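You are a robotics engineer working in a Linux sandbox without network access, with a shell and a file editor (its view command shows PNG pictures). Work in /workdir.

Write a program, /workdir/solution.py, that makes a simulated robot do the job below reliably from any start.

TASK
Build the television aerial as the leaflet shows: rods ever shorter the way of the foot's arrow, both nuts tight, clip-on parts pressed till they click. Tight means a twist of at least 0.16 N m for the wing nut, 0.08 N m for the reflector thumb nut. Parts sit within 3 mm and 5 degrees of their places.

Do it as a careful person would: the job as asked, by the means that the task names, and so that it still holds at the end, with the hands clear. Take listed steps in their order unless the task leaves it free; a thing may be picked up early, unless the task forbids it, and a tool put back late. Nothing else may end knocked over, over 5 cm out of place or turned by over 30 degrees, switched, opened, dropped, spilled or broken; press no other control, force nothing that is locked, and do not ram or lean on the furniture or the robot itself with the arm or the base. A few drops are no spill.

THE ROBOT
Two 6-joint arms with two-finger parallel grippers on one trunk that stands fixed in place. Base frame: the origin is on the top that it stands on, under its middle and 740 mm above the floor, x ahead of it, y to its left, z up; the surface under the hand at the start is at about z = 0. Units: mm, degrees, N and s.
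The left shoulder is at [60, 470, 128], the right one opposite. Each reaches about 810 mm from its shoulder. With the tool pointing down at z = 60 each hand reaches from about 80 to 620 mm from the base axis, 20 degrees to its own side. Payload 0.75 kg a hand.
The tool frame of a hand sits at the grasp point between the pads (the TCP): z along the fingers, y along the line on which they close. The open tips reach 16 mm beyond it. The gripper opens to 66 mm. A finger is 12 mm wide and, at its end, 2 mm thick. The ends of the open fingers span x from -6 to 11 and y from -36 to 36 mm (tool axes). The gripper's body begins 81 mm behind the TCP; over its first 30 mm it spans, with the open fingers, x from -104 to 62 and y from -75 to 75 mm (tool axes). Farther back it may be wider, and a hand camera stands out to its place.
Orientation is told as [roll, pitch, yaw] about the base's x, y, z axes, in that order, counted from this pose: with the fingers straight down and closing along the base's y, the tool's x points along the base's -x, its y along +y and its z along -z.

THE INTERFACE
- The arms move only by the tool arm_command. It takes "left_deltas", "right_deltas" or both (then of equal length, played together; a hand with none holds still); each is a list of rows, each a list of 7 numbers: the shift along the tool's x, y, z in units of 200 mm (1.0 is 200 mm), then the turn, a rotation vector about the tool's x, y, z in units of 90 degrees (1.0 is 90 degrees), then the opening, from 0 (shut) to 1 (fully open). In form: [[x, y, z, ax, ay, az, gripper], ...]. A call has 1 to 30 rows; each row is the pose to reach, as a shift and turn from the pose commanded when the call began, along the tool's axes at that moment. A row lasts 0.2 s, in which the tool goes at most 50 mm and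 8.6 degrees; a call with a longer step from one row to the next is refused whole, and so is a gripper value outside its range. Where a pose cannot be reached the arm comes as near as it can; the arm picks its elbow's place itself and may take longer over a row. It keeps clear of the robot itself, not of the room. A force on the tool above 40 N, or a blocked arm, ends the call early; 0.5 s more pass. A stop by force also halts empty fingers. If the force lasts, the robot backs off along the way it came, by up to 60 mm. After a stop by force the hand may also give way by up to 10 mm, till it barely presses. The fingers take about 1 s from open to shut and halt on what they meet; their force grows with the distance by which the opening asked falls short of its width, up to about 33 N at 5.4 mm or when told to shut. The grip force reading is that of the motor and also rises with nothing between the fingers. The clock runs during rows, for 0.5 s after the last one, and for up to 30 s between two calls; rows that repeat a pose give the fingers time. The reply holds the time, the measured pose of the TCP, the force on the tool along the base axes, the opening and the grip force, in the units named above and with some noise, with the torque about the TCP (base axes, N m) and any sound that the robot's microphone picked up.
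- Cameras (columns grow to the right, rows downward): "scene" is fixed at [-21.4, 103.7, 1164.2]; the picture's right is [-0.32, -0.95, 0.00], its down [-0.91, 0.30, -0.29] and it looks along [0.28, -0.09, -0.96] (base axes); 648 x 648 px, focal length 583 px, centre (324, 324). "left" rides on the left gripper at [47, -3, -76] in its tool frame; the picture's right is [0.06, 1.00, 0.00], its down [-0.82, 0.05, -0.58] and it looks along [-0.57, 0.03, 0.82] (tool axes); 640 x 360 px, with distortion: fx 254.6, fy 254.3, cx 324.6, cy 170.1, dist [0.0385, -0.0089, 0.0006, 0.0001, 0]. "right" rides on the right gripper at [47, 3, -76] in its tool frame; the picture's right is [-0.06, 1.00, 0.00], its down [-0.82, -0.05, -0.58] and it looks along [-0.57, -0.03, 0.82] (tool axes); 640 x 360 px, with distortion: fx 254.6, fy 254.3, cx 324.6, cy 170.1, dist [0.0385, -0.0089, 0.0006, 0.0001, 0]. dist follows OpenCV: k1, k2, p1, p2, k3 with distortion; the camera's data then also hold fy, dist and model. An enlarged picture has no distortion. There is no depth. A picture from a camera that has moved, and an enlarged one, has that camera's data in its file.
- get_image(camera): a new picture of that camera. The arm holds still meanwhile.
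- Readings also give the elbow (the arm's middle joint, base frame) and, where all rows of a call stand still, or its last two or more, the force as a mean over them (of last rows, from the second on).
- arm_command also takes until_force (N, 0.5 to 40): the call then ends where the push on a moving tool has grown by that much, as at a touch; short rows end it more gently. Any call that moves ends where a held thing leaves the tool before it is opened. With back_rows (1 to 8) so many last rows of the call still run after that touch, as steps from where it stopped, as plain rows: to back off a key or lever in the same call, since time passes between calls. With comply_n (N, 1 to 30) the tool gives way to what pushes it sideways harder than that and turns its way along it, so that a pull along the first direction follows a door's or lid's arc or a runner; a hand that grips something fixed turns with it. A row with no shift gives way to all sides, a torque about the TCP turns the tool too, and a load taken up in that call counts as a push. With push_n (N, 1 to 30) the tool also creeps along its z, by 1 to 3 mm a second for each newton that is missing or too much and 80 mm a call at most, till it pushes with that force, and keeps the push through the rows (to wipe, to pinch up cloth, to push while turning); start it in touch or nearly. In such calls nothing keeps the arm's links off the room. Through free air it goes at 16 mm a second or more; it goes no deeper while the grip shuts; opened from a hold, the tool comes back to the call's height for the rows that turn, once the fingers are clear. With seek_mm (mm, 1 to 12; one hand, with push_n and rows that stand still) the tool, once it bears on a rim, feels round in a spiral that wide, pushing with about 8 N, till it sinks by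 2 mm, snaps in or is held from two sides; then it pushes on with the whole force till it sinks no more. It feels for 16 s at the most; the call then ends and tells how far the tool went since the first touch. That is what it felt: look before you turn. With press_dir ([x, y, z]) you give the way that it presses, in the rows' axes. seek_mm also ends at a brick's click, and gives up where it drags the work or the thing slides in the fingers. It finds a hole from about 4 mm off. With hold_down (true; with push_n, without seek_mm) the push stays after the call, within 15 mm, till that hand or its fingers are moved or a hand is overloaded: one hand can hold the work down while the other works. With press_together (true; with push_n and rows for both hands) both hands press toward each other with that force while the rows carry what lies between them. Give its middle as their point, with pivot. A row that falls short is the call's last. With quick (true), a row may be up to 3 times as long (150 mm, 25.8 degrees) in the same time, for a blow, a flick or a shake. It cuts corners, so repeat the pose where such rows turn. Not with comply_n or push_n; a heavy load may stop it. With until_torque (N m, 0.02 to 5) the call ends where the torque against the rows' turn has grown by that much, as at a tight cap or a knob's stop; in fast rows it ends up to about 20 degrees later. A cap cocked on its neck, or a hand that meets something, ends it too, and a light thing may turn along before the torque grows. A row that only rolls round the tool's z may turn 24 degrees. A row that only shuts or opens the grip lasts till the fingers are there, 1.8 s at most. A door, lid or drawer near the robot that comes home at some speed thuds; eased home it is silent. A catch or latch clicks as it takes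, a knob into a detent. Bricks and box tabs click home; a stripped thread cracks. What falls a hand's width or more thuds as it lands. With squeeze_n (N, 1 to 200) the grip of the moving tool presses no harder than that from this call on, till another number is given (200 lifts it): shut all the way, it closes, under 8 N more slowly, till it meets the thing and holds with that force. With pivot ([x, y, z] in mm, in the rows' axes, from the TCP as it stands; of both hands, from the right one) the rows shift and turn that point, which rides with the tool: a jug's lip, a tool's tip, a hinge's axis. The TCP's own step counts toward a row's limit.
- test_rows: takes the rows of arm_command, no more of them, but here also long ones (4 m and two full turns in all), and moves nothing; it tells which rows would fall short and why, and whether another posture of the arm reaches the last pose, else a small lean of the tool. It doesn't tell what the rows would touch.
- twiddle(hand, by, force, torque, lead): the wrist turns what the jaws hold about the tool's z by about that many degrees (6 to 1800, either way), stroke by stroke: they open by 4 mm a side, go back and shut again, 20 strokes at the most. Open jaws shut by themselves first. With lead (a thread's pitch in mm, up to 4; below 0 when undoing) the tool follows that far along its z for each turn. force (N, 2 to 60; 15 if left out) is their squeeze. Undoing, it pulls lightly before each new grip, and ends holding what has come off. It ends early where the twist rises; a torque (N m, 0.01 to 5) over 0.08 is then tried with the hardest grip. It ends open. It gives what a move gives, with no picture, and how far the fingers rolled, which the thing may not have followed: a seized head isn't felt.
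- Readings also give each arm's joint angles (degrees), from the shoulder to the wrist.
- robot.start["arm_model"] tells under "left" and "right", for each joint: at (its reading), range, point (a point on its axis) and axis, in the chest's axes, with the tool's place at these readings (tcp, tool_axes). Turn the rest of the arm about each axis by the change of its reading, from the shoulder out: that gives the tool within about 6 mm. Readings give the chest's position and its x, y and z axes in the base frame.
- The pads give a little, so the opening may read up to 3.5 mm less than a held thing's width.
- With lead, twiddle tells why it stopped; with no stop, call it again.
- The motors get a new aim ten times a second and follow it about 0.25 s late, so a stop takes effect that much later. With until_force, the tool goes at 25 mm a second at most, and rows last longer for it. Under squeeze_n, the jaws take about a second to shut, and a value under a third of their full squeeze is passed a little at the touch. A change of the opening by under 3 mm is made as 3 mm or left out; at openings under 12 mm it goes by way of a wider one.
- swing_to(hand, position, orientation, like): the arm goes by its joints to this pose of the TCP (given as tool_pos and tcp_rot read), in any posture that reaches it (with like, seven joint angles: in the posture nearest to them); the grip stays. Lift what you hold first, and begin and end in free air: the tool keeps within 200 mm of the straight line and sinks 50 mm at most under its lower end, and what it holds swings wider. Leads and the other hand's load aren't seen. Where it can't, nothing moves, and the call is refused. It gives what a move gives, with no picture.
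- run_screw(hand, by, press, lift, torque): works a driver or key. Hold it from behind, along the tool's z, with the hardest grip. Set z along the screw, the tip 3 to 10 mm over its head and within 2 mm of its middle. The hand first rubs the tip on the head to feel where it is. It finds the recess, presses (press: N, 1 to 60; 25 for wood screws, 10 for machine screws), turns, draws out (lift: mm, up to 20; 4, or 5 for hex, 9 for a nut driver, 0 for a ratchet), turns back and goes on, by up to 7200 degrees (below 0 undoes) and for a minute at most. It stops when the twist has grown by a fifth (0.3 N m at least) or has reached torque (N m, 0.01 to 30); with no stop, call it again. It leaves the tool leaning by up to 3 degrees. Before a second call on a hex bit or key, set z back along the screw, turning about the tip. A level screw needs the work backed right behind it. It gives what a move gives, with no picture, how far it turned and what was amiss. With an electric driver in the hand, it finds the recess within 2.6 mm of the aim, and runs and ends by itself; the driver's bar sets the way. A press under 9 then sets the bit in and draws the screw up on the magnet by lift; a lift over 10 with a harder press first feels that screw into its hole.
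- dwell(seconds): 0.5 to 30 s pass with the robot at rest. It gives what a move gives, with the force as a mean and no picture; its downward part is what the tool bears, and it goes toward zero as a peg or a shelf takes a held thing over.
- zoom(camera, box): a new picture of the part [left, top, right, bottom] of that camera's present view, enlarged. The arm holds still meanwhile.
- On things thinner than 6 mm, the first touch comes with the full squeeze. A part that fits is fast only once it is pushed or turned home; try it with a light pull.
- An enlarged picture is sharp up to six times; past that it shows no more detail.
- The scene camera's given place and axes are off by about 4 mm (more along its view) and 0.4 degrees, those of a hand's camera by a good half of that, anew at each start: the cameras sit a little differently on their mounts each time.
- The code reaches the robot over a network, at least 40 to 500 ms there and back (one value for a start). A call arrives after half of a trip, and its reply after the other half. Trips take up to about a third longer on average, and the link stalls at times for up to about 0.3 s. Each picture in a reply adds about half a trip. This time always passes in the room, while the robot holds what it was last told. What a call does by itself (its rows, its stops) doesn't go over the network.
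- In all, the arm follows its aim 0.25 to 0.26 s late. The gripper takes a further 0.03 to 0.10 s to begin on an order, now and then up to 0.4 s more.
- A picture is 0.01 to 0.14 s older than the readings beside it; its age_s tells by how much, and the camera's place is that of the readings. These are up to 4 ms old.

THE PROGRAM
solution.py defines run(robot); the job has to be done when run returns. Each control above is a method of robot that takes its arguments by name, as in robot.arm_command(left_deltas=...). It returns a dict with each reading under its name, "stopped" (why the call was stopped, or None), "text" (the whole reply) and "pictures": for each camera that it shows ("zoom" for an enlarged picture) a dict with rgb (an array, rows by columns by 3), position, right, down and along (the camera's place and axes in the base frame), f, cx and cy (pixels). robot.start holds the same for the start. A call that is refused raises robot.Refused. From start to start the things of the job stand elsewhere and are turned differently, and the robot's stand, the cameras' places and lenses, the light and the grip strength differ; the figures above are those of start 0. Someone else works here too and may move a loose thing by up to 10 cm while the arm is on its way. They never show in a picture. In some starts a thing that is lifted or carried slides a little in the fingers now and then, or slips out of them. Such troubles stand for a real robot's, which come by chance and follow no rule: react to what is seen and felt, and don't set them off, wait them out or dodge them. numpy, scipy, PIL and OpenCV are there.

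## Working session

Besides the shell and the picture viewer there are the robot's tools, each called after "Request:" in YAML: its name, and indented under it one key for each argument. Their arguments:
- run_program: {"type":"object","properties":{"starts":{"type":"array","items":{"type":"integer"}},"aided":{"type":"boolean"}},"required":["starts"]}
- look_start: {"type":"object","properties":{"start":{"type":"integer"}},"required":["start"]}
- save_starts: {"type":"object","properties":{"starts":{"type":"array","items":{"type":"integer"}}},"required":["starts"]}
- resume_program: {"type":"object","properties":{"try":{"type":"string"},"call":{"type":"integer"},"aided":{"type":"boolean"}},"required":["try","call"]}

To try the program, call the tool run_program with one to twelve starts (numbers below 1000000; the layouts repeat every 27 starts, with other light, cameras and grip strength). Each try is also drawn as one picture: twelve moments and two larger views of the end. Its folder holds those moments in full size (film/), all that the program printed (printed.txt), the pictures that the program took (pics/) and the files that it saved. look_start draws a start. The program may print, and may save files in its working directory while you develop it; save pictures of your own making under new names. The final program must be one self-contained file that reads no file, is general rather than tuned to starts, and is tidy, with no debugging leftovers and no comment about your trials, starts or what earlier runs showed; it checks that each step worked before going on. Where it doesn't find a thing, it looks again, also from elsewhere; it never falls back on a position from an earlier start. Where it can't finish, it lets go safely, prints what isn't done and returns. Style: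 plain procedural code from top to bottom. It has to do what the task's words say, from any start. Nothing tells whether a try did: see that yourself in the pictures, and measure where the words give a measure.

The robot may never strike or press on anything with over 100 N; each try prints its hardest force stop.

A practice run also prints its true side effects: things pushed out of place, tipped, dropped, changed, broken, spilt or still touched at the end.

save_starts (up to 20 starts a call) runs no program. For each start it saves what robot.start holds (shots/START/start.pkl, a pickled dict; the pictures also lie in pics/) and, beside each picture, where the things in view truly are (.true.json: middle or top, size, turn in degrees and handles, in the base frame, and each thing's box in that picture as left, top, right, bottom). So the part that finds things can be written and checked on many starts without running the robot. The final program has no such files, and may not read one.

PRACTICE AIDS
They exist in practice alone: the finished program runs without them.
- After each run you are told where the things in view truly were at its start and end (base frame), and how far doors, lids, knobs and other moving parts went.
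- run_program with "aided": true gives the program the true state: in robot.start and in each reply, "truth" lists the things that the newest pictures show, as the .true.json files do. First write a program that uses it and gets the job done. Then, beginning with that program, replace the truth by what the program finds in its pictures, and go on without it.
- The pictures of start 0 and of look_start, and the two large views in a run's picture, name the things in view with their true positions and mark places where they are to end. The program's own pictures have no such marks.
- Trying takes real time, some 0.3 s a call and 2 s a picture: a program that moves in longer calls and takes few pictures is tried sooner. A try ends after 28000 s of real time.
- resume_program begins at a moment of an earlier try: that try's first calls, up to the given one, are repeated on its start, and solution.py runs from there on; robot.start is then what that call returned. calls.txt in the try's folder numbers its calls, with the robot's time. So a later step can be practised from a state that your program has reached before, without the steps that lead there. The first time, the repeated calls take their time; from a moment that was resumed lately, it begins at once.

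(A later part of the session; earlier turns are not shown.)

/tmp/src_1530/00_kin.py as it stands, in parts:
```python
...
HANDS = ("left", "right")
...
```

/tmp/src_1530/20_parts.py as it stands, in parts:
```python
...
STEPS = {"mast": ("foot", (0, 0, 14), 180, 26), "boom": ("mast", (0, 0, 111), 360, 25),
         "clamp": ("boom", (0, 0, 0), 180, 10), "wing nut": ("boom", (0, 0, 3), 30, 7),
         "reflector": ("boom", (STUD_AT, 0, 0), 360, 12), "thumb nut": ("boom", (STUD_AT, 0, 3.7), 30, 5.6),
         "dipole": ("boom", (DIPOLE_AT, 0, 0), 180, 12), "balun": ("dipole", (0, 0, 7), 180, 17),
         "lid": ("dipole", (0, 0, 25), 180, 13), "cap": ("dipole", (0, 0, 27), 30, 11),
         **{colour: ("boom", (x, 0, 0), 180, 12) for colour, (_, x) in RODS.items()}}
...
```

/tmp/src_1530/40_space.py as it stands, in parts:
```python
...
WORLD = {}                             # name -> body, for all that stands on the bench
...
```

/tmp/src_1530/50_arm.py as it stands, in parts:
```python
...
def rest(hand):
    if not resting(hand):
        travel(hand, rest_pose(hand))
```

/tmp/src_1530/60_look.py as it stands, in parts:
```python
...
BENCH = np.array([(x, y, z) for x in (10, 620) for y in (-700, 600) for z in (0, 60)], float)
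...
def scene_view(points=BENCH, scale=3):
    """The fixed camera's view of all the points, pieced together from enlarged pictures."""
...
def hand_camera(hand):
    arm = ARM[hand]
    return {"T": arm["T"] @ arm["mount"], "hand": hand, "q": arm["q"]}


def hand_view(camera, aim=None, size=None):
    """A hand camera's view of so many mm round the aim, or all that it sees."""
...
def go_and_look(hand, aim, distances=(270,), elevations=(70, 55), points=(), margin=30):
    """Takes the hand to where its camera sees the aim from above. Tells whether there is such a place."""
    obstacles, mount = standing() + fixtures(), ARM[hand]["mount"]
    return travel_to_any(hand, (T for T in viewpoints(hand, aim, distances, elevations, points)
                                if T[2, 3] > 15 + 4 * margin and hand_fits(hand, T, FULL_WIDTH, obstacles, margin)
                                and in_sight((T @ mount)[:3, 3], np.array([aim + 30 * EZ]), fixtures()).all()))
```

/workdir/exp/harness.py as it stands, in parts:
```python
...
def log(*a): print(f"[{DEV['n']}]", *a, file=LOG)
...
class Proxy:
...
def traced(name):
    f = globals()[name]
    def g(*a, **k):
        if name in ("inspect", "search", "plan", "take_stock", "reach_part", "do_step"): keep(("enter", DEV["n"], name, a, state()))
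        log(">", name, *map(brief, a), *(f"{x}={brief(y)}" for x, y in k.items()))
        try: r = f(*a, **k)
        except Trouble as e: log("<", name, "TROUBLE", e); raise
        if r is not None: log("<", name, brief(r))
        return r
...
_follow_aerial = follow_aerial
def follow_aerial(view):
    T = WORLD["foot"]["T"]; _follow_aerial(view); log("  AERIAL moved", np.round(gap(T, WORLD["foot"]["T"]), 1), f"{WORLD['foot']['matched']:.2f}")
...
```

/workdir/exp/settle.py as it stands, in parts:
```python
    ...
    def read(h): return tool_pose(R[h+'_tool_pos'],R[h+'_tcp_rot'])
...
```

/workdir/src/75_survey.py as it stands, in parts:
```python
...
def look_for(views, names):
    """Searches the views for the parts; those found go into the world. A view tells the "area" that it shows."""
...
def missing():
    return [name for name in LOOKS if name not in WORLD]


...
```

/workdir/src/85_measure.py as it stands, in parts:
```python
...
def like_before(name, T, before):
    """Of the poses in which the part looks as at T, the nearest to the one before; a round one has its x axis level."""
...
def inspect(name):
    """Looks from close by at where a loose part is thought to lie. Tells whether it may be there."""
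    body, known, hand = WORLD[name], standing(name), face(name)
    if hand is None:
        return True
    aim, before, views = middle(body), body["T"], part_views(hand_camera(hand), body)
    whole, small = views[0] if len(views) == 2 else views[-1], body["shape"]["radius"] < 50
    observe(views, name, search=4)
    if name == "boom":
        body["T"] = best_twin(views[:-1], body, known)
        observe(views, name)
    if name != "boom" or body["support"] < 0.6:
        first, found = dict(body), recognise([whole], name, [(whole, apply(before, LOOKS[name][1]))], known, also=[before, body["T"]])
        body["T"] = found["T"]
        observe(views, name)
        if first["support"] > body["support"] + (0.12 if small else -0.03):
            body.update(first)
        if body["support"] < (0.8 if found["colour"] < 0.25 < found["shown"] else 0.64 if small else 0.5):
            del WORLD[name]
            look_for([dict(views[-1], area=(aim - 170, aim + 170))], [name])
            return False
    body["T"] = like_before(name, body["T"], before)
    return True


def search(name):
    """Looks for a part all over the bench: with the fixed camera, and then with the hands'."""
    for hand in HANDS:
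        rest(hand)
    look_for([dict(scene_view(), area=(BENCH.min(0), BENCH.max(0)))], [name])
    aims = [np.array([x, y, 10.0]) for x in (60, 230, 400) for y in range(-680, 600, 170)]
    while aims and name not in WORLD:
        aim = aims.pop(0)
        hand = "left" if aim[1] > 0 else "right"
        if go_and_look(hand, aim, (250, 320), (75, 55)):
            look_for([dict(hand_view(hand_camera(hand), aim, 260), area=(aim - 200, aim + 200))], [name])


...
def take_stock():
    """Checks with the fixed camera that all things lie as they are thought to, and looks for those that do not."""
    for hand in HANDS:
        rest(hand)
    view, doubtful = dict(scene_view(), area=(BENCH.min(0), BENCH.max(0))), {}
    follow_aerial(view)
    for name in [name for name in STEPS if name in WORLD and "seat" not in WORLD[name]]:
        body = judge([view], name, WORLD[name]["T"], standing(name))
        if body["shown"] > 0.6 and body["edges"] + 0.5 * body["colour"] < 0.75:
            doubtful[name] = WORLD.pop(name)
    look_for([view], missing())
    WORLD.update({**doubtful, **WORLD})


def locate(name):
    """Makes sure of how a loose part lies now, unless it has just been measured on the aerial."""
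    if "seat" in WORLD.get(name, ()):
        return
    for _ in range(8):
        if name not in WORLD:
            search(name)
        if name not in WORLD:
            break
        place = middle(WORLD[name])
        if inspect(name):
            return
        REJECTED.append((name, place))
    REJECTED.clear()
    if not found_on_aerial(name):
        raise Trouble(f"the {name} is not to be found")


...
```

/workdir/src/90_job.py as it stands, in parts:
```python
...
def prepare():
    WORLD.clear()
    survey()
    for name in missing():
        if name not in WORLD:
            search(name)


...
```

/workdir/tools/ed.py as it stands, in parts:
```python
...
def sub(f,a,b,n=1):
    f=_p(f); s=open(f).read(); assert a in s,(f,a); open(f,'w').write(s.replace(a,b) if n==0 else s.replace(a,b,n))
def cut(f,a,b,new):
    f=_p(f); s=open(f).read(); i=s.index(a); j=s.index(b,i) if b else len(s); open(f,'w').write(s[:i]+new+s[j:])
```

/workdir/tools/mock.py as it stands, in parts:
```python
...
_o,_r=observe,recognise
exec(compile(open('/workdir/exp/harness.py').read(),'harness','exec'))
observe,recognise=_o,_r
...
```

```bash
cd /workdir; python - <<'E'
import sys; sys.path.insert(0,'tools')
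from ed import *
cut('85_measure','def search(name):','def follow_aerial','''def in_doubt(names):
    """Those of the parts that have not been found, or only so faintly that they may be some other small shiny thing."""
    return [name for name in names if name not in WORLD or name in ("clamp", "wing nut") and WORLD[name].get("score", 2) < 1.03]


def search(names):
    """Looks all over the bench for those of the parts that are in doubt: with the fixed camera, and then with the hands'."""
    if in_doubt(names):
        for hand in HANDS:
            rest(hand)
        look_for([dict(scene_view(), area=(BENCH.min(0), BENCH.max(0)))], in_doubt(names))
    for x, y in itertools.product((60, 230, 400), range(-680, 600, 170)):
        hand, aim = "left" if y > 0 else "right", np.array([x, y, 10.0])
        if in_doubt(names) and go_and_look(hand, aim, (250, 320), (75, 55)):
            look_for([dict(hand_view(hand_camera(hand), aim, 260), area=(aim - 200, aim + 200))], in_doubt(names))


''')
sub('85_measure','''        if name not in WORLD:
            search(name)
        if name not in WORLD:
            break
''','''        search([name])
        if name not in WORLD:
            break
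''')
sub('85_measure','''        if body["support"] < (0.8 if found["colour"] < 0.25 < found["shown"] else 0.64 if small else 0.5):
''','''        enough = 0.75 if name == "clamp" else 0.64 if small else 0.5
        if body["support"] < (0.8 if found["colour"] < 0.25 < found["shown"] else enough):
''')
sub('85_measure','''    body["T"] = like_before(name, body["T"], before)
    return True
''','''    body["T"] = like_before(name, body["T"], before)
    body.pop("score", None)
    return True
''')
sub('90_job','''    for name in missing():
        if name not in WORLD:
            search(name)
''','''    search(list(STEPS))
''')
sub('85_measure','''    view, doubtful = dict''','''    view, unlike = dict''')
sub('85_measure','''doubtful[name] = WORLD.pop(name)''','''unlike[name] = WORLD.pop(name)''')
sub('85_measure','''{**doubtful, **WORLD}''','''{**unlike, **WORLD}''')
s=open('exp/harness.py').read()
s=s.replace('''    def g(*a, **k):
''','''    def g(*a, **k):
        if name == "search" and not in_doubt(a[0]): return
''').replace('''log(">", name, *map(brief, a)''','''log(">", name, *map(brief, [in_doubt(a[0])] if name == "search" else a)''')
open('exp/harness.py','w').write(s)
E
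grep -n "search(" src/*.py; grep -n "^STEPS" -A8 src/20_parts.py; cat src/80_plan.py
```

```text
src/85_measure.py:162:def search(names):
src/85_measure.py:209:        search([name])
src/90_job.py:64:    search(list(STEPS))
152:STEPS = {"mast": ("foot", (0, 0, 14), 180, 26), "boom": ("mast", (0, 0, 111), 360, 25),
153-         "clamp": ("boom", (0, 0, 0), 180, 10), "wing nut": ("boom", (0, 0, 3), 30, 7),
154-         "reflector": ("boom", (STUD_AT, 0, 0), 360, 12), "thumb nut": ("boom", (STUD_AT, 0, 3.7), 30, 5.6),
155-         "dipole": ("boom", (DIPOLE_AT, 0, 0), 180, 12), "balun": ("dipole", (0, 0, 7), 180, 17),
156-         "lid": ("dipole", (0, 0, 25), 180, 13), "cap": ("dipole", (0, 0, 27), 30, 11),
157-         **{colour: ("boom", (x, 0, 0), 180, 12) for colour, (_, x) in RODS.items()}}
158-ROUND = ("thumb nut", "cap")
159-SOFT = {"cap": 4}   # parts that give in a grip, and how hard they may be squeezed


# ---------------------------------------------------------------- planning how a part is taken, turned and brought

FITTED = ["foot"]   # what has been built so far; each of its parts knows its "seat" on the one under it
LEANS = np.arange(0, 360, 10)
ALL_ROUND = [rot(EZ, angle) @ EX for angle in range(0, 180, 30)]
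# A pinch: the point between the pads, the way they close, the width there, how far the tips reach past the point,
# and the most that the hand may lean when the part is fitted in this hold.
PINCHES = {"mast": [((0, 0, 60), EX, 20, 6, 60), ((0, 0, 45), EX, 20, 6, 60), ((0, 0, 60), EY, 20, 6, -1),
                    ((0, 0, 97), EY, 22, 4, 30)],
           "boom": [((0, 0, -4.5), EY, 15, 3.5, 30)] + [((x, 0, -7.5), EZ, 15, 4, 95) for x in (-75, 64)],
           "clamp": [((0, 0, -2), EY, 22, 3.5, 30), ((0, 0, -1), EX, 30, 3, -1)]
           + [((0, y, z), EX, 30, 2, -1) for y in (-9, 9) for z in (-4.5, 0)] + [((x, 0, -1), EY, 22, 2, -1) for x in (-9, 9)],
           "wing nut": [((0, 0, 5.5), EY, 13.8, 3.5, 0), ((0, 0, 7), EY, 13.8, 1.5, -1)]
           + [((0, 0, 12.5), rot(EZ, roll) @ EX, 35.5, bite, -1) for roll in (-16, -8, 0, 8, 16) for bite in (3.3, 4.4, 5.5)]
           + [((0, 0, z), EX, 35.5, 1.5, -1) for z in (9, 12.5)] + [((0, 0, 7), EZ, 14, bite, -1) for bite in (3.3, 1, -1.5)]
           + [((0, 0, 3), rot(EZ, yaw) @ EY, 13.8, 2, -1) for yaw in (-40, -20, 20, 40)],
           "reflector": [((-34, 0, 78), EX, 12, 8, 20), ((-34, 0, 63), EY, 14.6, 4, 60), ((-10, 0, -3), EY, 22, 4, 40)],
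           "thumb nut": [((0, 0, z), axis, 16.1, bite, most) for axis in ALL_ROUND for z, bite, most in ((9.5, 3, 30), (7.5, 1.5, -1))]
           + [((0, 0, 7), EZ, 14, bite, -1) for bite in (3, -2)],
           "dipole": [((0, 0, 17), EX, 38, 6, 30), ((0, 0, 19.5), EY, 44, 3, -1), ((0, 0, -6), EY, 21.9, 3, -1)],
           "balun": [((0, 0, z), axis, 9.4, bite, most) for axis in ALL_ROUND for z, bite, most in ((22, 4, 30), (18, 2.5, -1))],
           "lid": [((0, 0, z), axis, width, bite, most) for axis, width in ((EX, 43.1), (EY, 49.1))
                   for z, bite, most in ((-1, 3, 30), (0.5, 2, -1), (-4.5, 2, -1))],
           "cap": [((0, 0, z), axis, 16, bite, most) for axis in ALL_ROUND for z, bite, most in ((9.5, 4, 30), (7, 2.5, -1))]
           + [((0, 0, 8.5), EZ, 17, bite, -1) for bite in (4, -2)],
           **{colour: [((0, 0, 8), EX, 14, 4, 20)] + [((x, 0, z), EY, 21.9, 2.5, -1) for x in (-5, 5) for z in (-5.5, -4.2, -2.5)]
              for colour in RODS}}
# The ways in which a part may be put down, and by how many degrees it may be off them when it is let go.
RESTS = {"mast": ([ON_SIDE, ON_SIDE.T], 0), "boom": ([UPRIGHT], 0), "clamp": ([UPRIGHT, ON_SIDE, ON_SIDE.T], 10),
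         "wing nut": ([UPRIGHT] + [ON_SIDE @ rot(EZ, roll) for roll in (-12, 12)], 20),
         "reflector": ([UPRIGHT], 0), "thumb nut": ([UPRIGHT, ON_SIDE], 10), "dipole": ([UPRIGHT, ON_END, ON_END.T], 0),
         "balun": ([UPRIGHT], 40), "lid": ([UPRIGHT, ON_SIDE, ON_END], 0), "cap": ([UPRIGHT, ON_SIDE], 20),
         **{colour: ([UPRIGHT, ON_END, ON_END.T], 10) for colour in RODS}}
HOLDS = {}                                # name -> all the ways to hold that part
SHUNNED = {name: [] for name in STEPS}    # name -> the holds that have been tried on it without getting it anywhere


def place_of(name, turn=0):
    parent, place = STEPS[name][:2]
    return (WORLD[parent]["T"] if parent in FITTED else place_of(parent)) @ pose(place, rot(EZ, turn))


def places_of(name):
    return [place_of(name, turn) for turn in range(0, 360, STEPS[name][2])]


def planned(name):
    return body_at(place_of(name), SHAPES[name])


def stand_off(tool):
    """How far back along its fingers a hand begins and ends a grasp: less up on the aerial, where the arms are stretched."""
    return np.where(tool[..., 2, 3] > 120, 22.0, 45.0)


def drawn_back(tool, share=1.0):
    out = tool.copy()
    out[..., :3, 3] -= share * stand_off(tool)[..., None] * tool[..., :3, 2]
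    return out


def holds_of(name):
    """Every pinch at every lean and either way round, for each hand; "T" is the tool's pose in the part's frame."""
    if name not in HOLDS:
        part, holds = [body_at(np.eye(4), SHAPES[name])], []
        for (point, axis, width, bite, most), sign, lean in itertools.product(PINCHES[name], (1, -1), LEANS):
            along = rot(axis, lean) @ (EY if axis[2] else -EZ)
            T = frame(point, sign * axis, along) @ pose(bite * EZ - PAD)
            clear = all(clearance(finger_bodies(T @ pose(-back * EZ), width + 5), part, 1) >= 1 for back in (0, 8, 20))
            tips = np.array([T @ (x, s * (width / 2 + 3), PAD[2] + 0.3, 1) for x in (-2, 9.3) for s in (1, -1)])
            holds.append({"T": T, "tips": tips, "width": width, "bite": bite,
                          "clear": clear and clearance([body_at(T, PALM)], part, 4) >= 4,
                          "fits": -along[2] >= np.cos(np.radians(max(most, 0) + 1)) and most >= 0})
        HOLDS[name] = [dict(hold, hand=hand) for hand in HANDS for hold in holds]
    return HOLDS[name]


def reach_costs(name, poses, rise=20):
    """For each pose of the part and each hold, how awkward that is; infinite out of reach or too near the bench."""
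    holds = holds_of(name)
    costs = np.full((len(poses), len(holds)), np.inf)
    for hand in HANDS:
        index = np.array([i for i, hold in enumerate(holds) if hold["clear"] and hold["hand"] == hand])
        tools = poses[:, None] @ np.array([holds[i]["T"] for i in index])
        rows, columns = np.nonzero(tools[..., 2, 2] < 0.1)
        tools = tools[rows, columns]
        room = joint_room(joints_for(hand, np.array([tools, drawn_back(tools), shifted(tools, rise * EZ)]))).min(0)
        palm = (tools[:, 2, :3] @ PALM["corners"].T).min(1) + tools[:, 2, 3]
        tips = (np.array([holds[i]["tips"] for i in index])[columns] @ poses[rows, :3].transpose(0, 2, 1)).reshape(-1, 3)
        tip = (tips[:, 2] - support_height(tips)).reshape(len(rows), -1).min(1) if len(rows) else 0
        cost = (1.2 * np.arccos(np.minimum(-tools[:, 2, 2], 1)) + 0.15 * np.maximum(12 - room, 0)
                + 0.1 * np.maximum(25 - palm, 0) + 1.5 * np.abs(tools[:, 2, 1]))
        good = (room > 0.5) & (palm > 9) & (tip > 0.6)
        costs[rows[good], index[columns[good]]] = cost[good]
    return costs


def finger_room(name, T, hold, obstacles):
    """How far each finger can stand off the part at T while the hand comes and goes; None if it cannot."""
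    hand, tool, part = hold["hand"], T @ hold["T"], [body_at(T, SHAPES[name])]
    if hand_fits(hand, tool, hold["width"], obstacles, 0.6, 5):
        for room in (6, 4, 2.5):
            width = hold["width"] + 2 * room
            if (all(hand_fits(hand, drawn_back(tool, share), width, obstacles, 0.6 + 4 * share, 5) for share in (0, 0.2, 0.4, 0.7, 1))
                    and clearance(finger_bodies(tool, width), part, 1) >= 1):
                return room
    return None


def way_out(name, T, hold, obstacles):
    """The shift that takes the held part from T into free air: straight up, or else up and back along the fingers."""
    hand, tool = hold["hand"], T @ hold["T"]
    under = [WORLD["board"], WORLD["tray"]] + [WORLD[n] for n in FITTED if clearance([body_at(T, SHAPES[name])], [WORLD[n]], 2) < 2]
    above = [body for body in obstacles if not any(body is other for other in under)]
    for shift, things in ((40 * EZ, above), (22 * EZ - 35 * tool[:3, 2], obstacles), (6 * EZ - 50 * tool[:3, 2], obstacles)):
        end = shifted(tool, shift)
        load = [body_at(shifted(T, shift), SHAPES[name])]
        if (all(clearance([body_at(shifted(T, share * shift), SHAPES[name])], things, 0) > -0.7 for share in np.linspace(0.1, 0.9, 9))
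                and clearance(load, obstacles + link_bodies(hand, joints_for(hand, end)), 4) >= 4
                and all(hand_fits(hand, shifted(tool, share * shift), hold["width"], obstacles, 3 * share, 5) for share in (0.3, 0.6, 1))):
            return shift
    return None


def stop_at(name, T, hold, obstacles, fitting=False):
    """How the hand takes or leaves the part at T in this hold, and what that adds to the cost; None if it cannot."""
    room = finger_room(name, T, hold, obstacles)
    out = room and (EZ if fitting else way_out(name, T, hold, obstacles))
    if out is None:
        return None
    return {"T": T, "hold": hold, "opening": hold["width"] + 2 * room, "out": out,
            "cost": {6: 0, 4: 0.3, 2.5: 1}[room] + 0.5 * (1 - unit(out)[2])}


def allowed(stop):
    """Whether the robot itself lets the hand go to the stop."""
    if "allowed" not in stop:
        tool = stop["T"] @ stop["hold"]["T"]
        stop["allowed"] = guard_allows(stop["hold"]["hand"], tool, stand_off(tool))
    return stop["allowed"]


def awkwardness(name, obstacles):
    """The cost of the easiest way to take the part as it lies; infinite if there is none."""
    T, best = WORLD[name]["T"], np.inf
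    costs = reach_costs(name, T[None])[0]
    for i in np.argsort(costs):
        if costs[i] < best - 0.1 and (stop := stop_at(name, T, holds_of(name)[i], obstacles)) and allowed(stop):
            best = min(best, costs[i] + stop["cost"])
    return best


def loose_near(body, reach, *but):
    """The loose parts within reach of the body, the nearest first."""
    gaps = {name: clearance([WORLD[name]], [body], reach) for name in STEPS if name in WORLD and name not in [*FITTED, *but]}
    return sorted((name for name in gaps if gaps[name] < reach), key=gaps.get)


def in_the_way(name, waiting):
    """The loose parts that had better go before this one is taken."""
    near, now = loose_near(WORLD[name], 70, name, *waiting), awkwardness(name, standing(name) + fixtures())
    enough = max(awkwardness(name, standing(name, *near) + fixtures()) + 1, 2) if near and now > 2 else now
    if now <= enough:
        return []
    for other in near[::-1]:
        fewer = [n for n in near if n != other]
        near = fewer if awkwardness(name, standing(name, *fewer) + fixtures()) <= enough else near
    return sorted(near, key=lambda other: awkwardness(other, standing(other) + fixtures()))


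def shut_in_by(name):
    """The later parts that would be hard to get at once this one is fitted."""
    others, lasting = [], standing(*(n for n in STEPS if n not in FITTED)) + fixtures()
    for other in loose_near(planned(name), 170, name):
        then = awkwardness(other, lasting + [planned(name)])
        if then > 1.5 and then > awkwardness(other, lasting) + 0.3:
            others.append(other)
    return others


def free_spots(name, avoided):
    """Spots of the bench with much room round them: some for both hands and some on each side."""
    grid = np.array([(x, y, 0.0) for x in range(110, 481, 15) for y in range(-510, 511, 15)])
    ring = 22 * np.array([rot(EZ, angle) @ EX for angle in range(0, 360, 45)])
    heights = support_height((grid[:, None] + ring).reshape(-1, 3)).reshape(len(grid), -1)
    grid[:, 2] = heights[:, 0]
    points = np.vstack([apply(b["T"], b["shape"]["probes"]) for b in standing(name) + robot_stands() + avoided])
    points = points[(points[:, 2] > 10) & (points[:, 2] < 250)]
    room = np.minimum(cKDTree(points[:, :2]).query(grid[:, :2])[0], 130) * (np.ptp(heights, axis=1) < 1)
    reach = np.array([np.linalg.norm((grid - SHOULDER[hand])[:, :2], axis=1) for hand in HANDS])
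    spots = []
    for worth in (room - np.maximum(reach.max(0) - 490, 0), *(room - 0.4 * np.abs(r - 380) for r in reach)):
        for _ in range(3):
            spots.append(grid[np.argmax(worth)])
            worth[np.linalg.norm(grid - spots[-1], axis=1) < 60] = -np.inf
    return spots


def bench_poses(name, avoided=()):
    """Poses in which the part can be put down on free spots; one way is that in which it lies now."""
    shape, rests, now, poses = SHAPES[name], RESTS[name][0], WORLD[name]["T"][:3, :3], []
    rests = rests + [now] * all(rest[2] @ now[2] < 0.97 for rest in rests)
    for spot, rest, yaw in itertools.product(free_spots(name, list(avoided)), rests, range(0, 360, 30)):
        R = rot(EZ, yaw) @ rest
        T = pose(spot - R @ (shape["centre"] if name != "reflector" else [-15, 0, 0]), R)
        T[2, 3] += spot[2] - lowest(body_at(T, shape))
        poses.append(T)
    return poses


def lies_free(name, T, obstacles):
    """Whether the part can be put down at T, clear of all else and on one level."""
    points = apply(T, SHAPES[name]["probes"])
    low = points[points[:, 2] < points[:, 2].min() + 12]
    return (np.ptp(support_height(low)) < 1 and clearance([body_at(shifted(T, 2 * EZ), SHAPES[name])], obstacles, 1) >= 1
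            and clearance([body_at(shifted(T, 12 * EZ), SHAPES[name])], obstacles, 10) >= 10)


def best_legs(costs, first_goal, slack):
    """The cheapest way from pose 0 to a goal, as legs (from pose, hold, to pose, hold that the hand stands as there)."""
    to_go = np.where(np.arange(len(costs)) >= first_goal, 0.0, np.inf)
    holds, rounds = np.arange(costs.shape[1]), []
    for _ in range(4):
        options = costs + to_go[:, None]
        options[0] = np.inf
        ends, value, stands = options.argmin(0), options.min(0), holds.copy()
        on_bench = options[:first_goal].argmin(0), options[:first_goal].min(0)
        for steps in range(-slack // 10, slack // 10 + 1):
            other = holds - holds % len(LEANS) + (holds + steps) % len(LEANS)
            better = on_bench[1][other] + 0.25 * steps ** 2 < value
            ends[better], stands[better] = on_bench[0][other][better], other[better]
            value[better] = on_bench[1][other][better] + 0.25 * steps ** 2
        totals = costs[:first_goal] + value
        to_go = np.r_[totals.min(1) + 3, to_go[first_goal:]]
        rounds.append((totals.argmin(1), ends, stands))
    legs, at = [], 0
    while np.isfinite(to_go[0]) and at < first_goal:
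        best, ends, stands = rounds.pop()
        legs.append((at, best[at], ends[best[at]], stands[best[at]]))
        at = legs[-1][2]
    return legs


def first_leg(name, goals, fitting):
    """The first leg of the best way to bring the part to one of the goals, by way of the bench if need be; or None."""
    holds, obstacles = holds_of(name), standing(name) + fixtures()
    for direct in (True, False):
        poses = np.array([WORLD[name]["T"], *([] if direct else bench_poses(name)), *goals])
        costs, first_goal, stops = reach_costs(name, poses), len(poses) - len(goals), {}
        np.add.at(costs[0], SHUNNED[name], 0.7)
        if fitting:
            costs[first_goal:] = np.where([hold["fits"] for hold in holds],
                                          2 * reach_costs(name, poses[first_goal:], STEPS[name][3] + 14), np.inf)
        while legs := best_legs(costs, first_goal, RESTS[name][1]):
            visits = [stop for leg in legs for stop in (leg[:2], leg[2:])]
            unchecked = [stop for stop in visits if stop not in stops]
            if not unchecked:
                barred = next((stop for stop in visits if not allowed(stops[stop])), None)
                if barred is None:
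                    return {"index": legs[0][1], "from": stops[visits[0]], "to": stops[visits[1]], "last": len(legs) == 1}
                costs[barred] = np.inf
            for at, hold in dict.fromkeys(unchecked):
                at_place = fitting and at >= first_goal
                if at > 0 and not at_place and not lies_free(name, poses[at], obstacles):
                    costs[at] = np.inf
                    break
                stop = stops[at, hold] = stop_at(name, poses[at], holds[hold], obstacles, at_place)
                costs[at, hold] += stop["cost"] if stop else np.inf
    return None


def plan(name, fitting):
    """The first leg of the way to the part's place, or else to a spot well out of the way; or None."""
    for hand in HANDS:
        forget_trim(hand)
    if not fitting:
        return first_leg(name, bench_poses(name, [WORLD[name], *(planned(n) for n in STEPS if n not in FITTED)]), False)
    leg = first_leg(name, places_of(name), True)
    if leg is None and name == "boom" and "seat" not in WORLD[name]:
        # A boom on its side may have to be laid on the mast the wrong way round, to be taken from above there.
        return first_leg(name, [place_of(name, 180)], True)
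    return leg
```

```bash
cd /workdir && ls && wc -l src/* && cat exp/x1.py && cat tools/mk.sh && ls runs | tail -15 && df -h /workdir /tmp | cat
```

```text
cal005.pkl
dims.json
exp
pics
runs
shots
solution.py
src
start0
tools
worlds
   125 src/00_kin.py
    99 src/10_solids.py
   159 src/20_parts.py
   233 src/30_vision.py
    97 src/40_space.py
   336 src/50_arm.py
   109 src/60_look.py
   336 src/70_find.py
   185 src/75_survey.py
   284 src/80_plan.py
   244 src/85_measure.py
   208 src/88_handle.py
   246 src/89_fasten.py
    72 src/90_job.py
  2733 total
DEV["most"] = 8
#!/bin/bash
# mk.sh args...: mock runs on two cores
cd /workdir; rm -f /tmp/mock/out_*; printf '%s\n' "$@" | xargs -P 2 -I{} sh -c 'python tools/mock.py {} > /tmp/mock/out_{} 2>&1'; for a in "$@"; do cut -c1-330 /tmp/mock/out_$a; done
044_start67
044_start71
045_start71
046_start28
046_start29
046_start34
046_start35
046_start37
046_start39
046_start41
046_start45
046_start46
046_start59
046_start63
046_start98
Filesystem      Size  Used Avail Use% Mounted on
/dev/vda        252G   16G   66G  20% /
/dev/vda        252G   16G   66G  20% /
```

```bash
cd /workdir && cat src/75_survey.py src/90_job.py
```

```text
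# ---------------------------------------------------------------- the survey: what lies where, and how the arms truly stand

REJECTED = []   # (name, place) of what looked like a part from afar, but was none


def look_for(views, names):
    """Searches the views for the parts; those found go into the world. A view tells the "area" that it shows."""
    levels = [(view, level_view(view, *view["area"], 1.0 if view["camera"] is SCENE else 0.7)) for view in views if "area" in view]
    for name in names:
        known, spots, chosen = [body for other, body in WORLD.items() if other != name], [], []
        for view, level in levels:
            spots += [(strength, view, spot) for strength, spot in seeds(dict(level, free=free_pixels(level, known)), name, 4)]
        for _, view, spot in sorted(spots, key=lambda s: -s[0]):
            if (sum(np.linalg.norm(spot - other) < 20 for _, other in chosen) < 2
                    and not any(name == other and np.linalg.norm((spot - place)[:2]) < 25 for other, place in REJECTED)):
                chosen.append((view, spot))
        for batch in (chosen[:2], chosen[2:4], chosen[4:8]):
            body = recognise(views, name, batch, known)
            if body and body["shown"] > 0.45 and body["score"] > max(0.86, WORLD.get(name, {}).get("score", 0)):
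                WORLD[name] = body
                if body["score"] > 1.05:
                    break
    if "foot" in names and "foot" in WORLD:
        T = WORLD["foot"]["T"]
        WORLD["foot"]["T"] = pose([*T[:2, 3], 8], frame(T[:3, 3], T[:3, 1], EZ)[:3, :3])


def missing():
    return [name for name in LOOKS if name not in WORLD]


def register(view, degrees):
    """Finds the pose of a hand's camera, which may be off by so many degrees, from the known things."""
    camera, bodies, results = view["camera"], standing(), []
    start = camera["T"]
    for roll in range(-degrees, degrees + 1, 2):
        camera["T"] = start @ pose(R=rot(EZ, roll))
        outlines = [outline(view, body, bodies, 60) for body in bodies]
        pixels, normals = (np.vstack([o[k] for o in outlines]) for k in (1, 2))
        if len(pixels) < 30:
            continue
        right, down = np.degrees(best_shift(view, pixels, normals, (0.03 + 0.024 * degrees) * view["f"]) / (1.15 * view["f"]))
        camera["T"] = camera["T"] @ pose(R=rot(EY, -right) @ rot(EX, down))
        ties = [tie(None, camera, 1.5 * degrees, degrees / 2, start)]
        information, _ = fit([view], bodies, [camera], ties, rounds=(14, 10, 6, 3), most=80)
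        share = sum(b["matched"] * b["seen"] for b in bodies) / (30 + sum(b["seen"] for b in bodies))
        results.append((share, camera["T"], np.linalg.inv(information) + np.diag([1.5] * 3 + [np.radians(0.3)] * 3) ** 2))
    share, camera["T"], camera["doubt"] = max(results, key=lambda result: result[0], default=(0, start, None))
    return share > 0.45


def expected(camera):
    """Where a hand's camera stands, going by the arm's joints."""
    arm = ARM[camera["hand"]]
    return modelled_pose(camera["hand"], camera["q"], arm["model"]) @ arm["mount"]


def mount_from(view):
    """Where the camera sits on its hand, going by the fingertips in its view."""
    arm, camera = ARM[view["camera"]["hand"]], view["camera"]
    tool = {"T": camera["T"] @ inv(arm["mount"])}
    tips = finger_bodies(tool["T"], arm["width"], FINGERTIPS)
    ties = [tie(None, tool, 3, 0.3)] + [tie(tool, tip, (0.01, 0.05, 0.01), 0.01) for tip in tips]
    fit([dict(view, blind=())], tips, [tool] + tips, ties, rounds=(22, 12, 6, 3))
    return inv(tool["T"]) @ camera["T"]


def fit_model(hand):
    """Fits the arm's errors to the camera poses that have been measured."""
    arm = ARM[hand]
    qs = np.array([camera["q"] for camera in arm["samples"]])
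    seen = np.array([inv(camera["T"]) for camera in arm["samples"]])
    slack = np.diag([0.7] * 3 + [np.radians(0.12)] * 3) ** 2
    weights = np.array([np.linalg.inv(np.linalg.cholesky(camera["doubt"] + slack)) for camera in arm["samples"]])

    def misfit(scaled):
        errors = seen @ modelled_pose(hand, qs, scaled * MODEL_SPREAD) @ arm["mount"]
        errors = np.hstack([errors[:, :3, 3], Rotation.from_matrix(errors[:, :3, :3]).as_rotvec()])
        return np.r_[np.einsum("nij,nj->ni", weights, errors).ravel(), scaled]

    arm["model"] = least_squares(misfit, arm["model"] / MODEL_SPREAD, loss="soft_l1", f_scale=2.0).x * MODEL_SPREAD
    update_pose(hand)


def adjust_all(views):
    """Fits all cameras and all things to all the views at once, and the arms to the cameras."""
    cameras = list({id(view["camera"]): view["camera"] for view in views if view["camera"] is not SCENE}.values())
    bodies = standing()
    for camera in cameras:
        if gap(camera["T"], expected(camera))[0] > 4:
            camera["T"] = expected(camera)
    ties = [tie(None, camera, P('adj_mm', 2.0), P('adj_deg', 0.5), expected(camera)) for camera in cameras] + [tie(None, SCENE, 5, 0.5)]
    for name, body in WORLD.items():
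        flat = {"board": (0.01, 0.01), "tray": (3, 1), "leaflet": (5, 1), "foot": (3, 1)}.get(name)
        ties.append(tie(None, body, (flat[0], flat[0], 0.02), (0.02, 0.02, flat[1])) if flat else rest_tie(body))
    information, _ = fit(views, bodies, cameras + [SCENE] + bodies, ties, rounds=(7, 3), most=150)
    doubts = np.linalg.inv(information)
    for i, camera in enumerate(cameras):
        camera["doubt"] = doubts[6 * i:6 * i + 6, 6 * i:6 * i + 6]
    for hand in {camera["hand"] for camera in cameras}:
        fit_model(hand)


def complete(views):
    """Brings all views into agreement, drops what they do not bear out and looks for what is missing."""
    for _ in range(2):
        adjust_all(views)
        for name in LOOKS:
            if name in WORLD and WORLD[name]["matched"] < 0.62:
                del WORLD[name]
        if missing():
            look_for(views, missing())
    adjust_all(views)


def arrow_shows(views, T):
    """How much brighter than its plate the foot is where it has its arrow, if it lies at T."""
    points, ratios = apply(T, np.array([(x, y, 13.0) for y in (0, 18) for x in (56, 65, 74, 83, 89)])), []
    for view in views:
        local = apply(inv(view["camera"]["T"]), points)
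        pixels = np.int32(project(view, local))
        seen = np.all((pixels > 0) & (pixels < view["size"]), 1) & in_sight(view["camera"]["T"][:3, 3], points, standing() + blind(view))
        bright = np.zeros(len(points))
        bright[seen] = view["image"][pixels[seen, 1], pixels[seen, 0]].mean(1) + 12
        ratios += [on / beside for on, beside in bright.reshape(2, -1).T if on and beside]
    return np.median(ratios or [1])


def heed_arrow(views):
    """Makes sure which way round the foot lies."""
    foot = WORLD["foot"]
    foot["T"] = max(foot["T"], foot["T"] @ pose(R=rot(EZ, 180)), key=lambda T: arrow_shows(views, T))
    if arrow_shows(views, foot["T"]) < 1.25:
        raise Trouble("the foot's arrow is not to be seen")


def learn_from(view):
    """Uses a hand's wide view to know the arm better. Tells whether it was of use."""
    camera = view["camera"]
    arm = ARM[camera["hand"]]
    if not (len(arm["samples"]) > 1 and register(view, 2) or register(view, 4 if len(arm["samples"]) > 2 else 8)):
        return False
    arm["samples"].append(camera)
    fit_model(camera["hand"])
    return True


def scan_aims(hand):
    """Spots spread over the hand's half of the bench, first those with most known things round them."""
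    board, s = WORLD["board"]["T"][:3, 3], -SIDE[hand]
    aims = [np.array([x, y, 10.0]) for x, y in ((board[0] + 25, board[1] + 70 * s), (board[0] + 50, board[1] + 300 * s),
                                                (board[0] + 40, board[1] + 430 * s), (190, 300 * s), (200, 60 * s))]
    return sorted(aims, key=lambda aim: -min(3, sum(np.linalg.norm(middle(b) - aim) < 170 for b in standing("board"))))


def survey():
    """Finds the things on the bench and calibrates both arms."""
    picture = RIG["robot"].start["pictures"]["scene"]
    SCENE.update(picture=picture, T=camera_pose(picture))
    for hand in HANDS:
        rest(hand)
    views = [dict(scene_view(), area=(BENCH.min(0), BENCH.max(0)))]
    find_fixtures(views[0])
    look_for(views, missing())
    for hand in HANDS:
        mounts = []
        for aim in scan_aims(hand):
            if go_and_look(hand, aim):
                camera = hand_camera(hand)
                wide, close = hand_view(camera), dict(hand_view(camera, aim, 260), area=(aim - 230, aim + 230))
                mounts.append(mount_from(close))
                ARM[hand]["mount"] = mounts[np.argmin([sum(gap(a, b)[0] for b in mounts) for a in mounts])]
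                wide["blind"] = close["blind"] = blind_spots(camera)
                if learn_from(wide):
                    views += [wide, close]
        rest(hand)
        if len(ARM[hand]["samples"]) < 3:
            raise Trouble(f"the {hand} camera does not see enough of the bench")
    complete(views)
    if "foot" not in WORLD:
        raise Trouble("the foot is not to be found")
    heed_arrow(views)
    WORLD["foot"]["group"] = "aerial"


# ---------------------------------------------------------------- the job

def attempt(what, step, *arguments):
    """Tells whether the step has worked; if not, prints why."""
    try:
        step(*arguments)
    except Exception as trouble:
        print(f"{what}: {trouble}")
        return False
    return True


def set_down_here(hand):
    """The last resort: lowers what is held till it stands on something, and lets go."""
    arm = ARM[hand]
    if arm["held"]:
        body = WORLD[arm["held"]]
        things = standing() + fixtures()
        drops = np.arange(0, lowest(body), 2.0)
        drop = next((mm for mm in drops if clearance([body_at(shifted(body["T"], -mm * EZ), body["shape"])], things, 1) < 1), lowest(body))
        attempt("setting down", farthest_move, hand, -drop * EZ, 3.0)
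        let_go(hand, arm["width"] + 10)


def empty_hands():
    for hand in HANDS:
        if not any(attempt("putting back", empty_hand, hand) for _ in range(3)):
            attempt("letting go", set_down_here, hand)


def do_step(name, tries):
    if tries:
        take_stock()
    else:
        RIG["heard"] = ""
    if name not in FITTED:
        for other in shut_in_by(name) if tries < 3 else ():
            put_aside(other)
        fit_part(name)
    if name in NUTS:
        tighten(name)
    press_home(name)


def build():
    """Goes through the leaflet's steps, each till it has worked. Gives the parts that are not done."""
    to_do = list(STEPS)
    while to_do:
        for tries in range(12):
            if attempt(to_do[0], do_step, to_do[0], tries):
                break
            empty_hands()
        else:
            break
        to_do.pop(0)
    return to_do


def prepare():
    WORLD.clear()
    survey()
    search(list(STEPS))


def run(robot):
    connect(robot)
    to_do = build() if any(attempt("survey", prepare) for _ in range(3)) else list(STEPS)
    for hand in HANDS:
        attempt("going to rest", rest, hand)
    print("Not done: " + ", ".join(to_do) if to_do else "The aerial is built.")
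```

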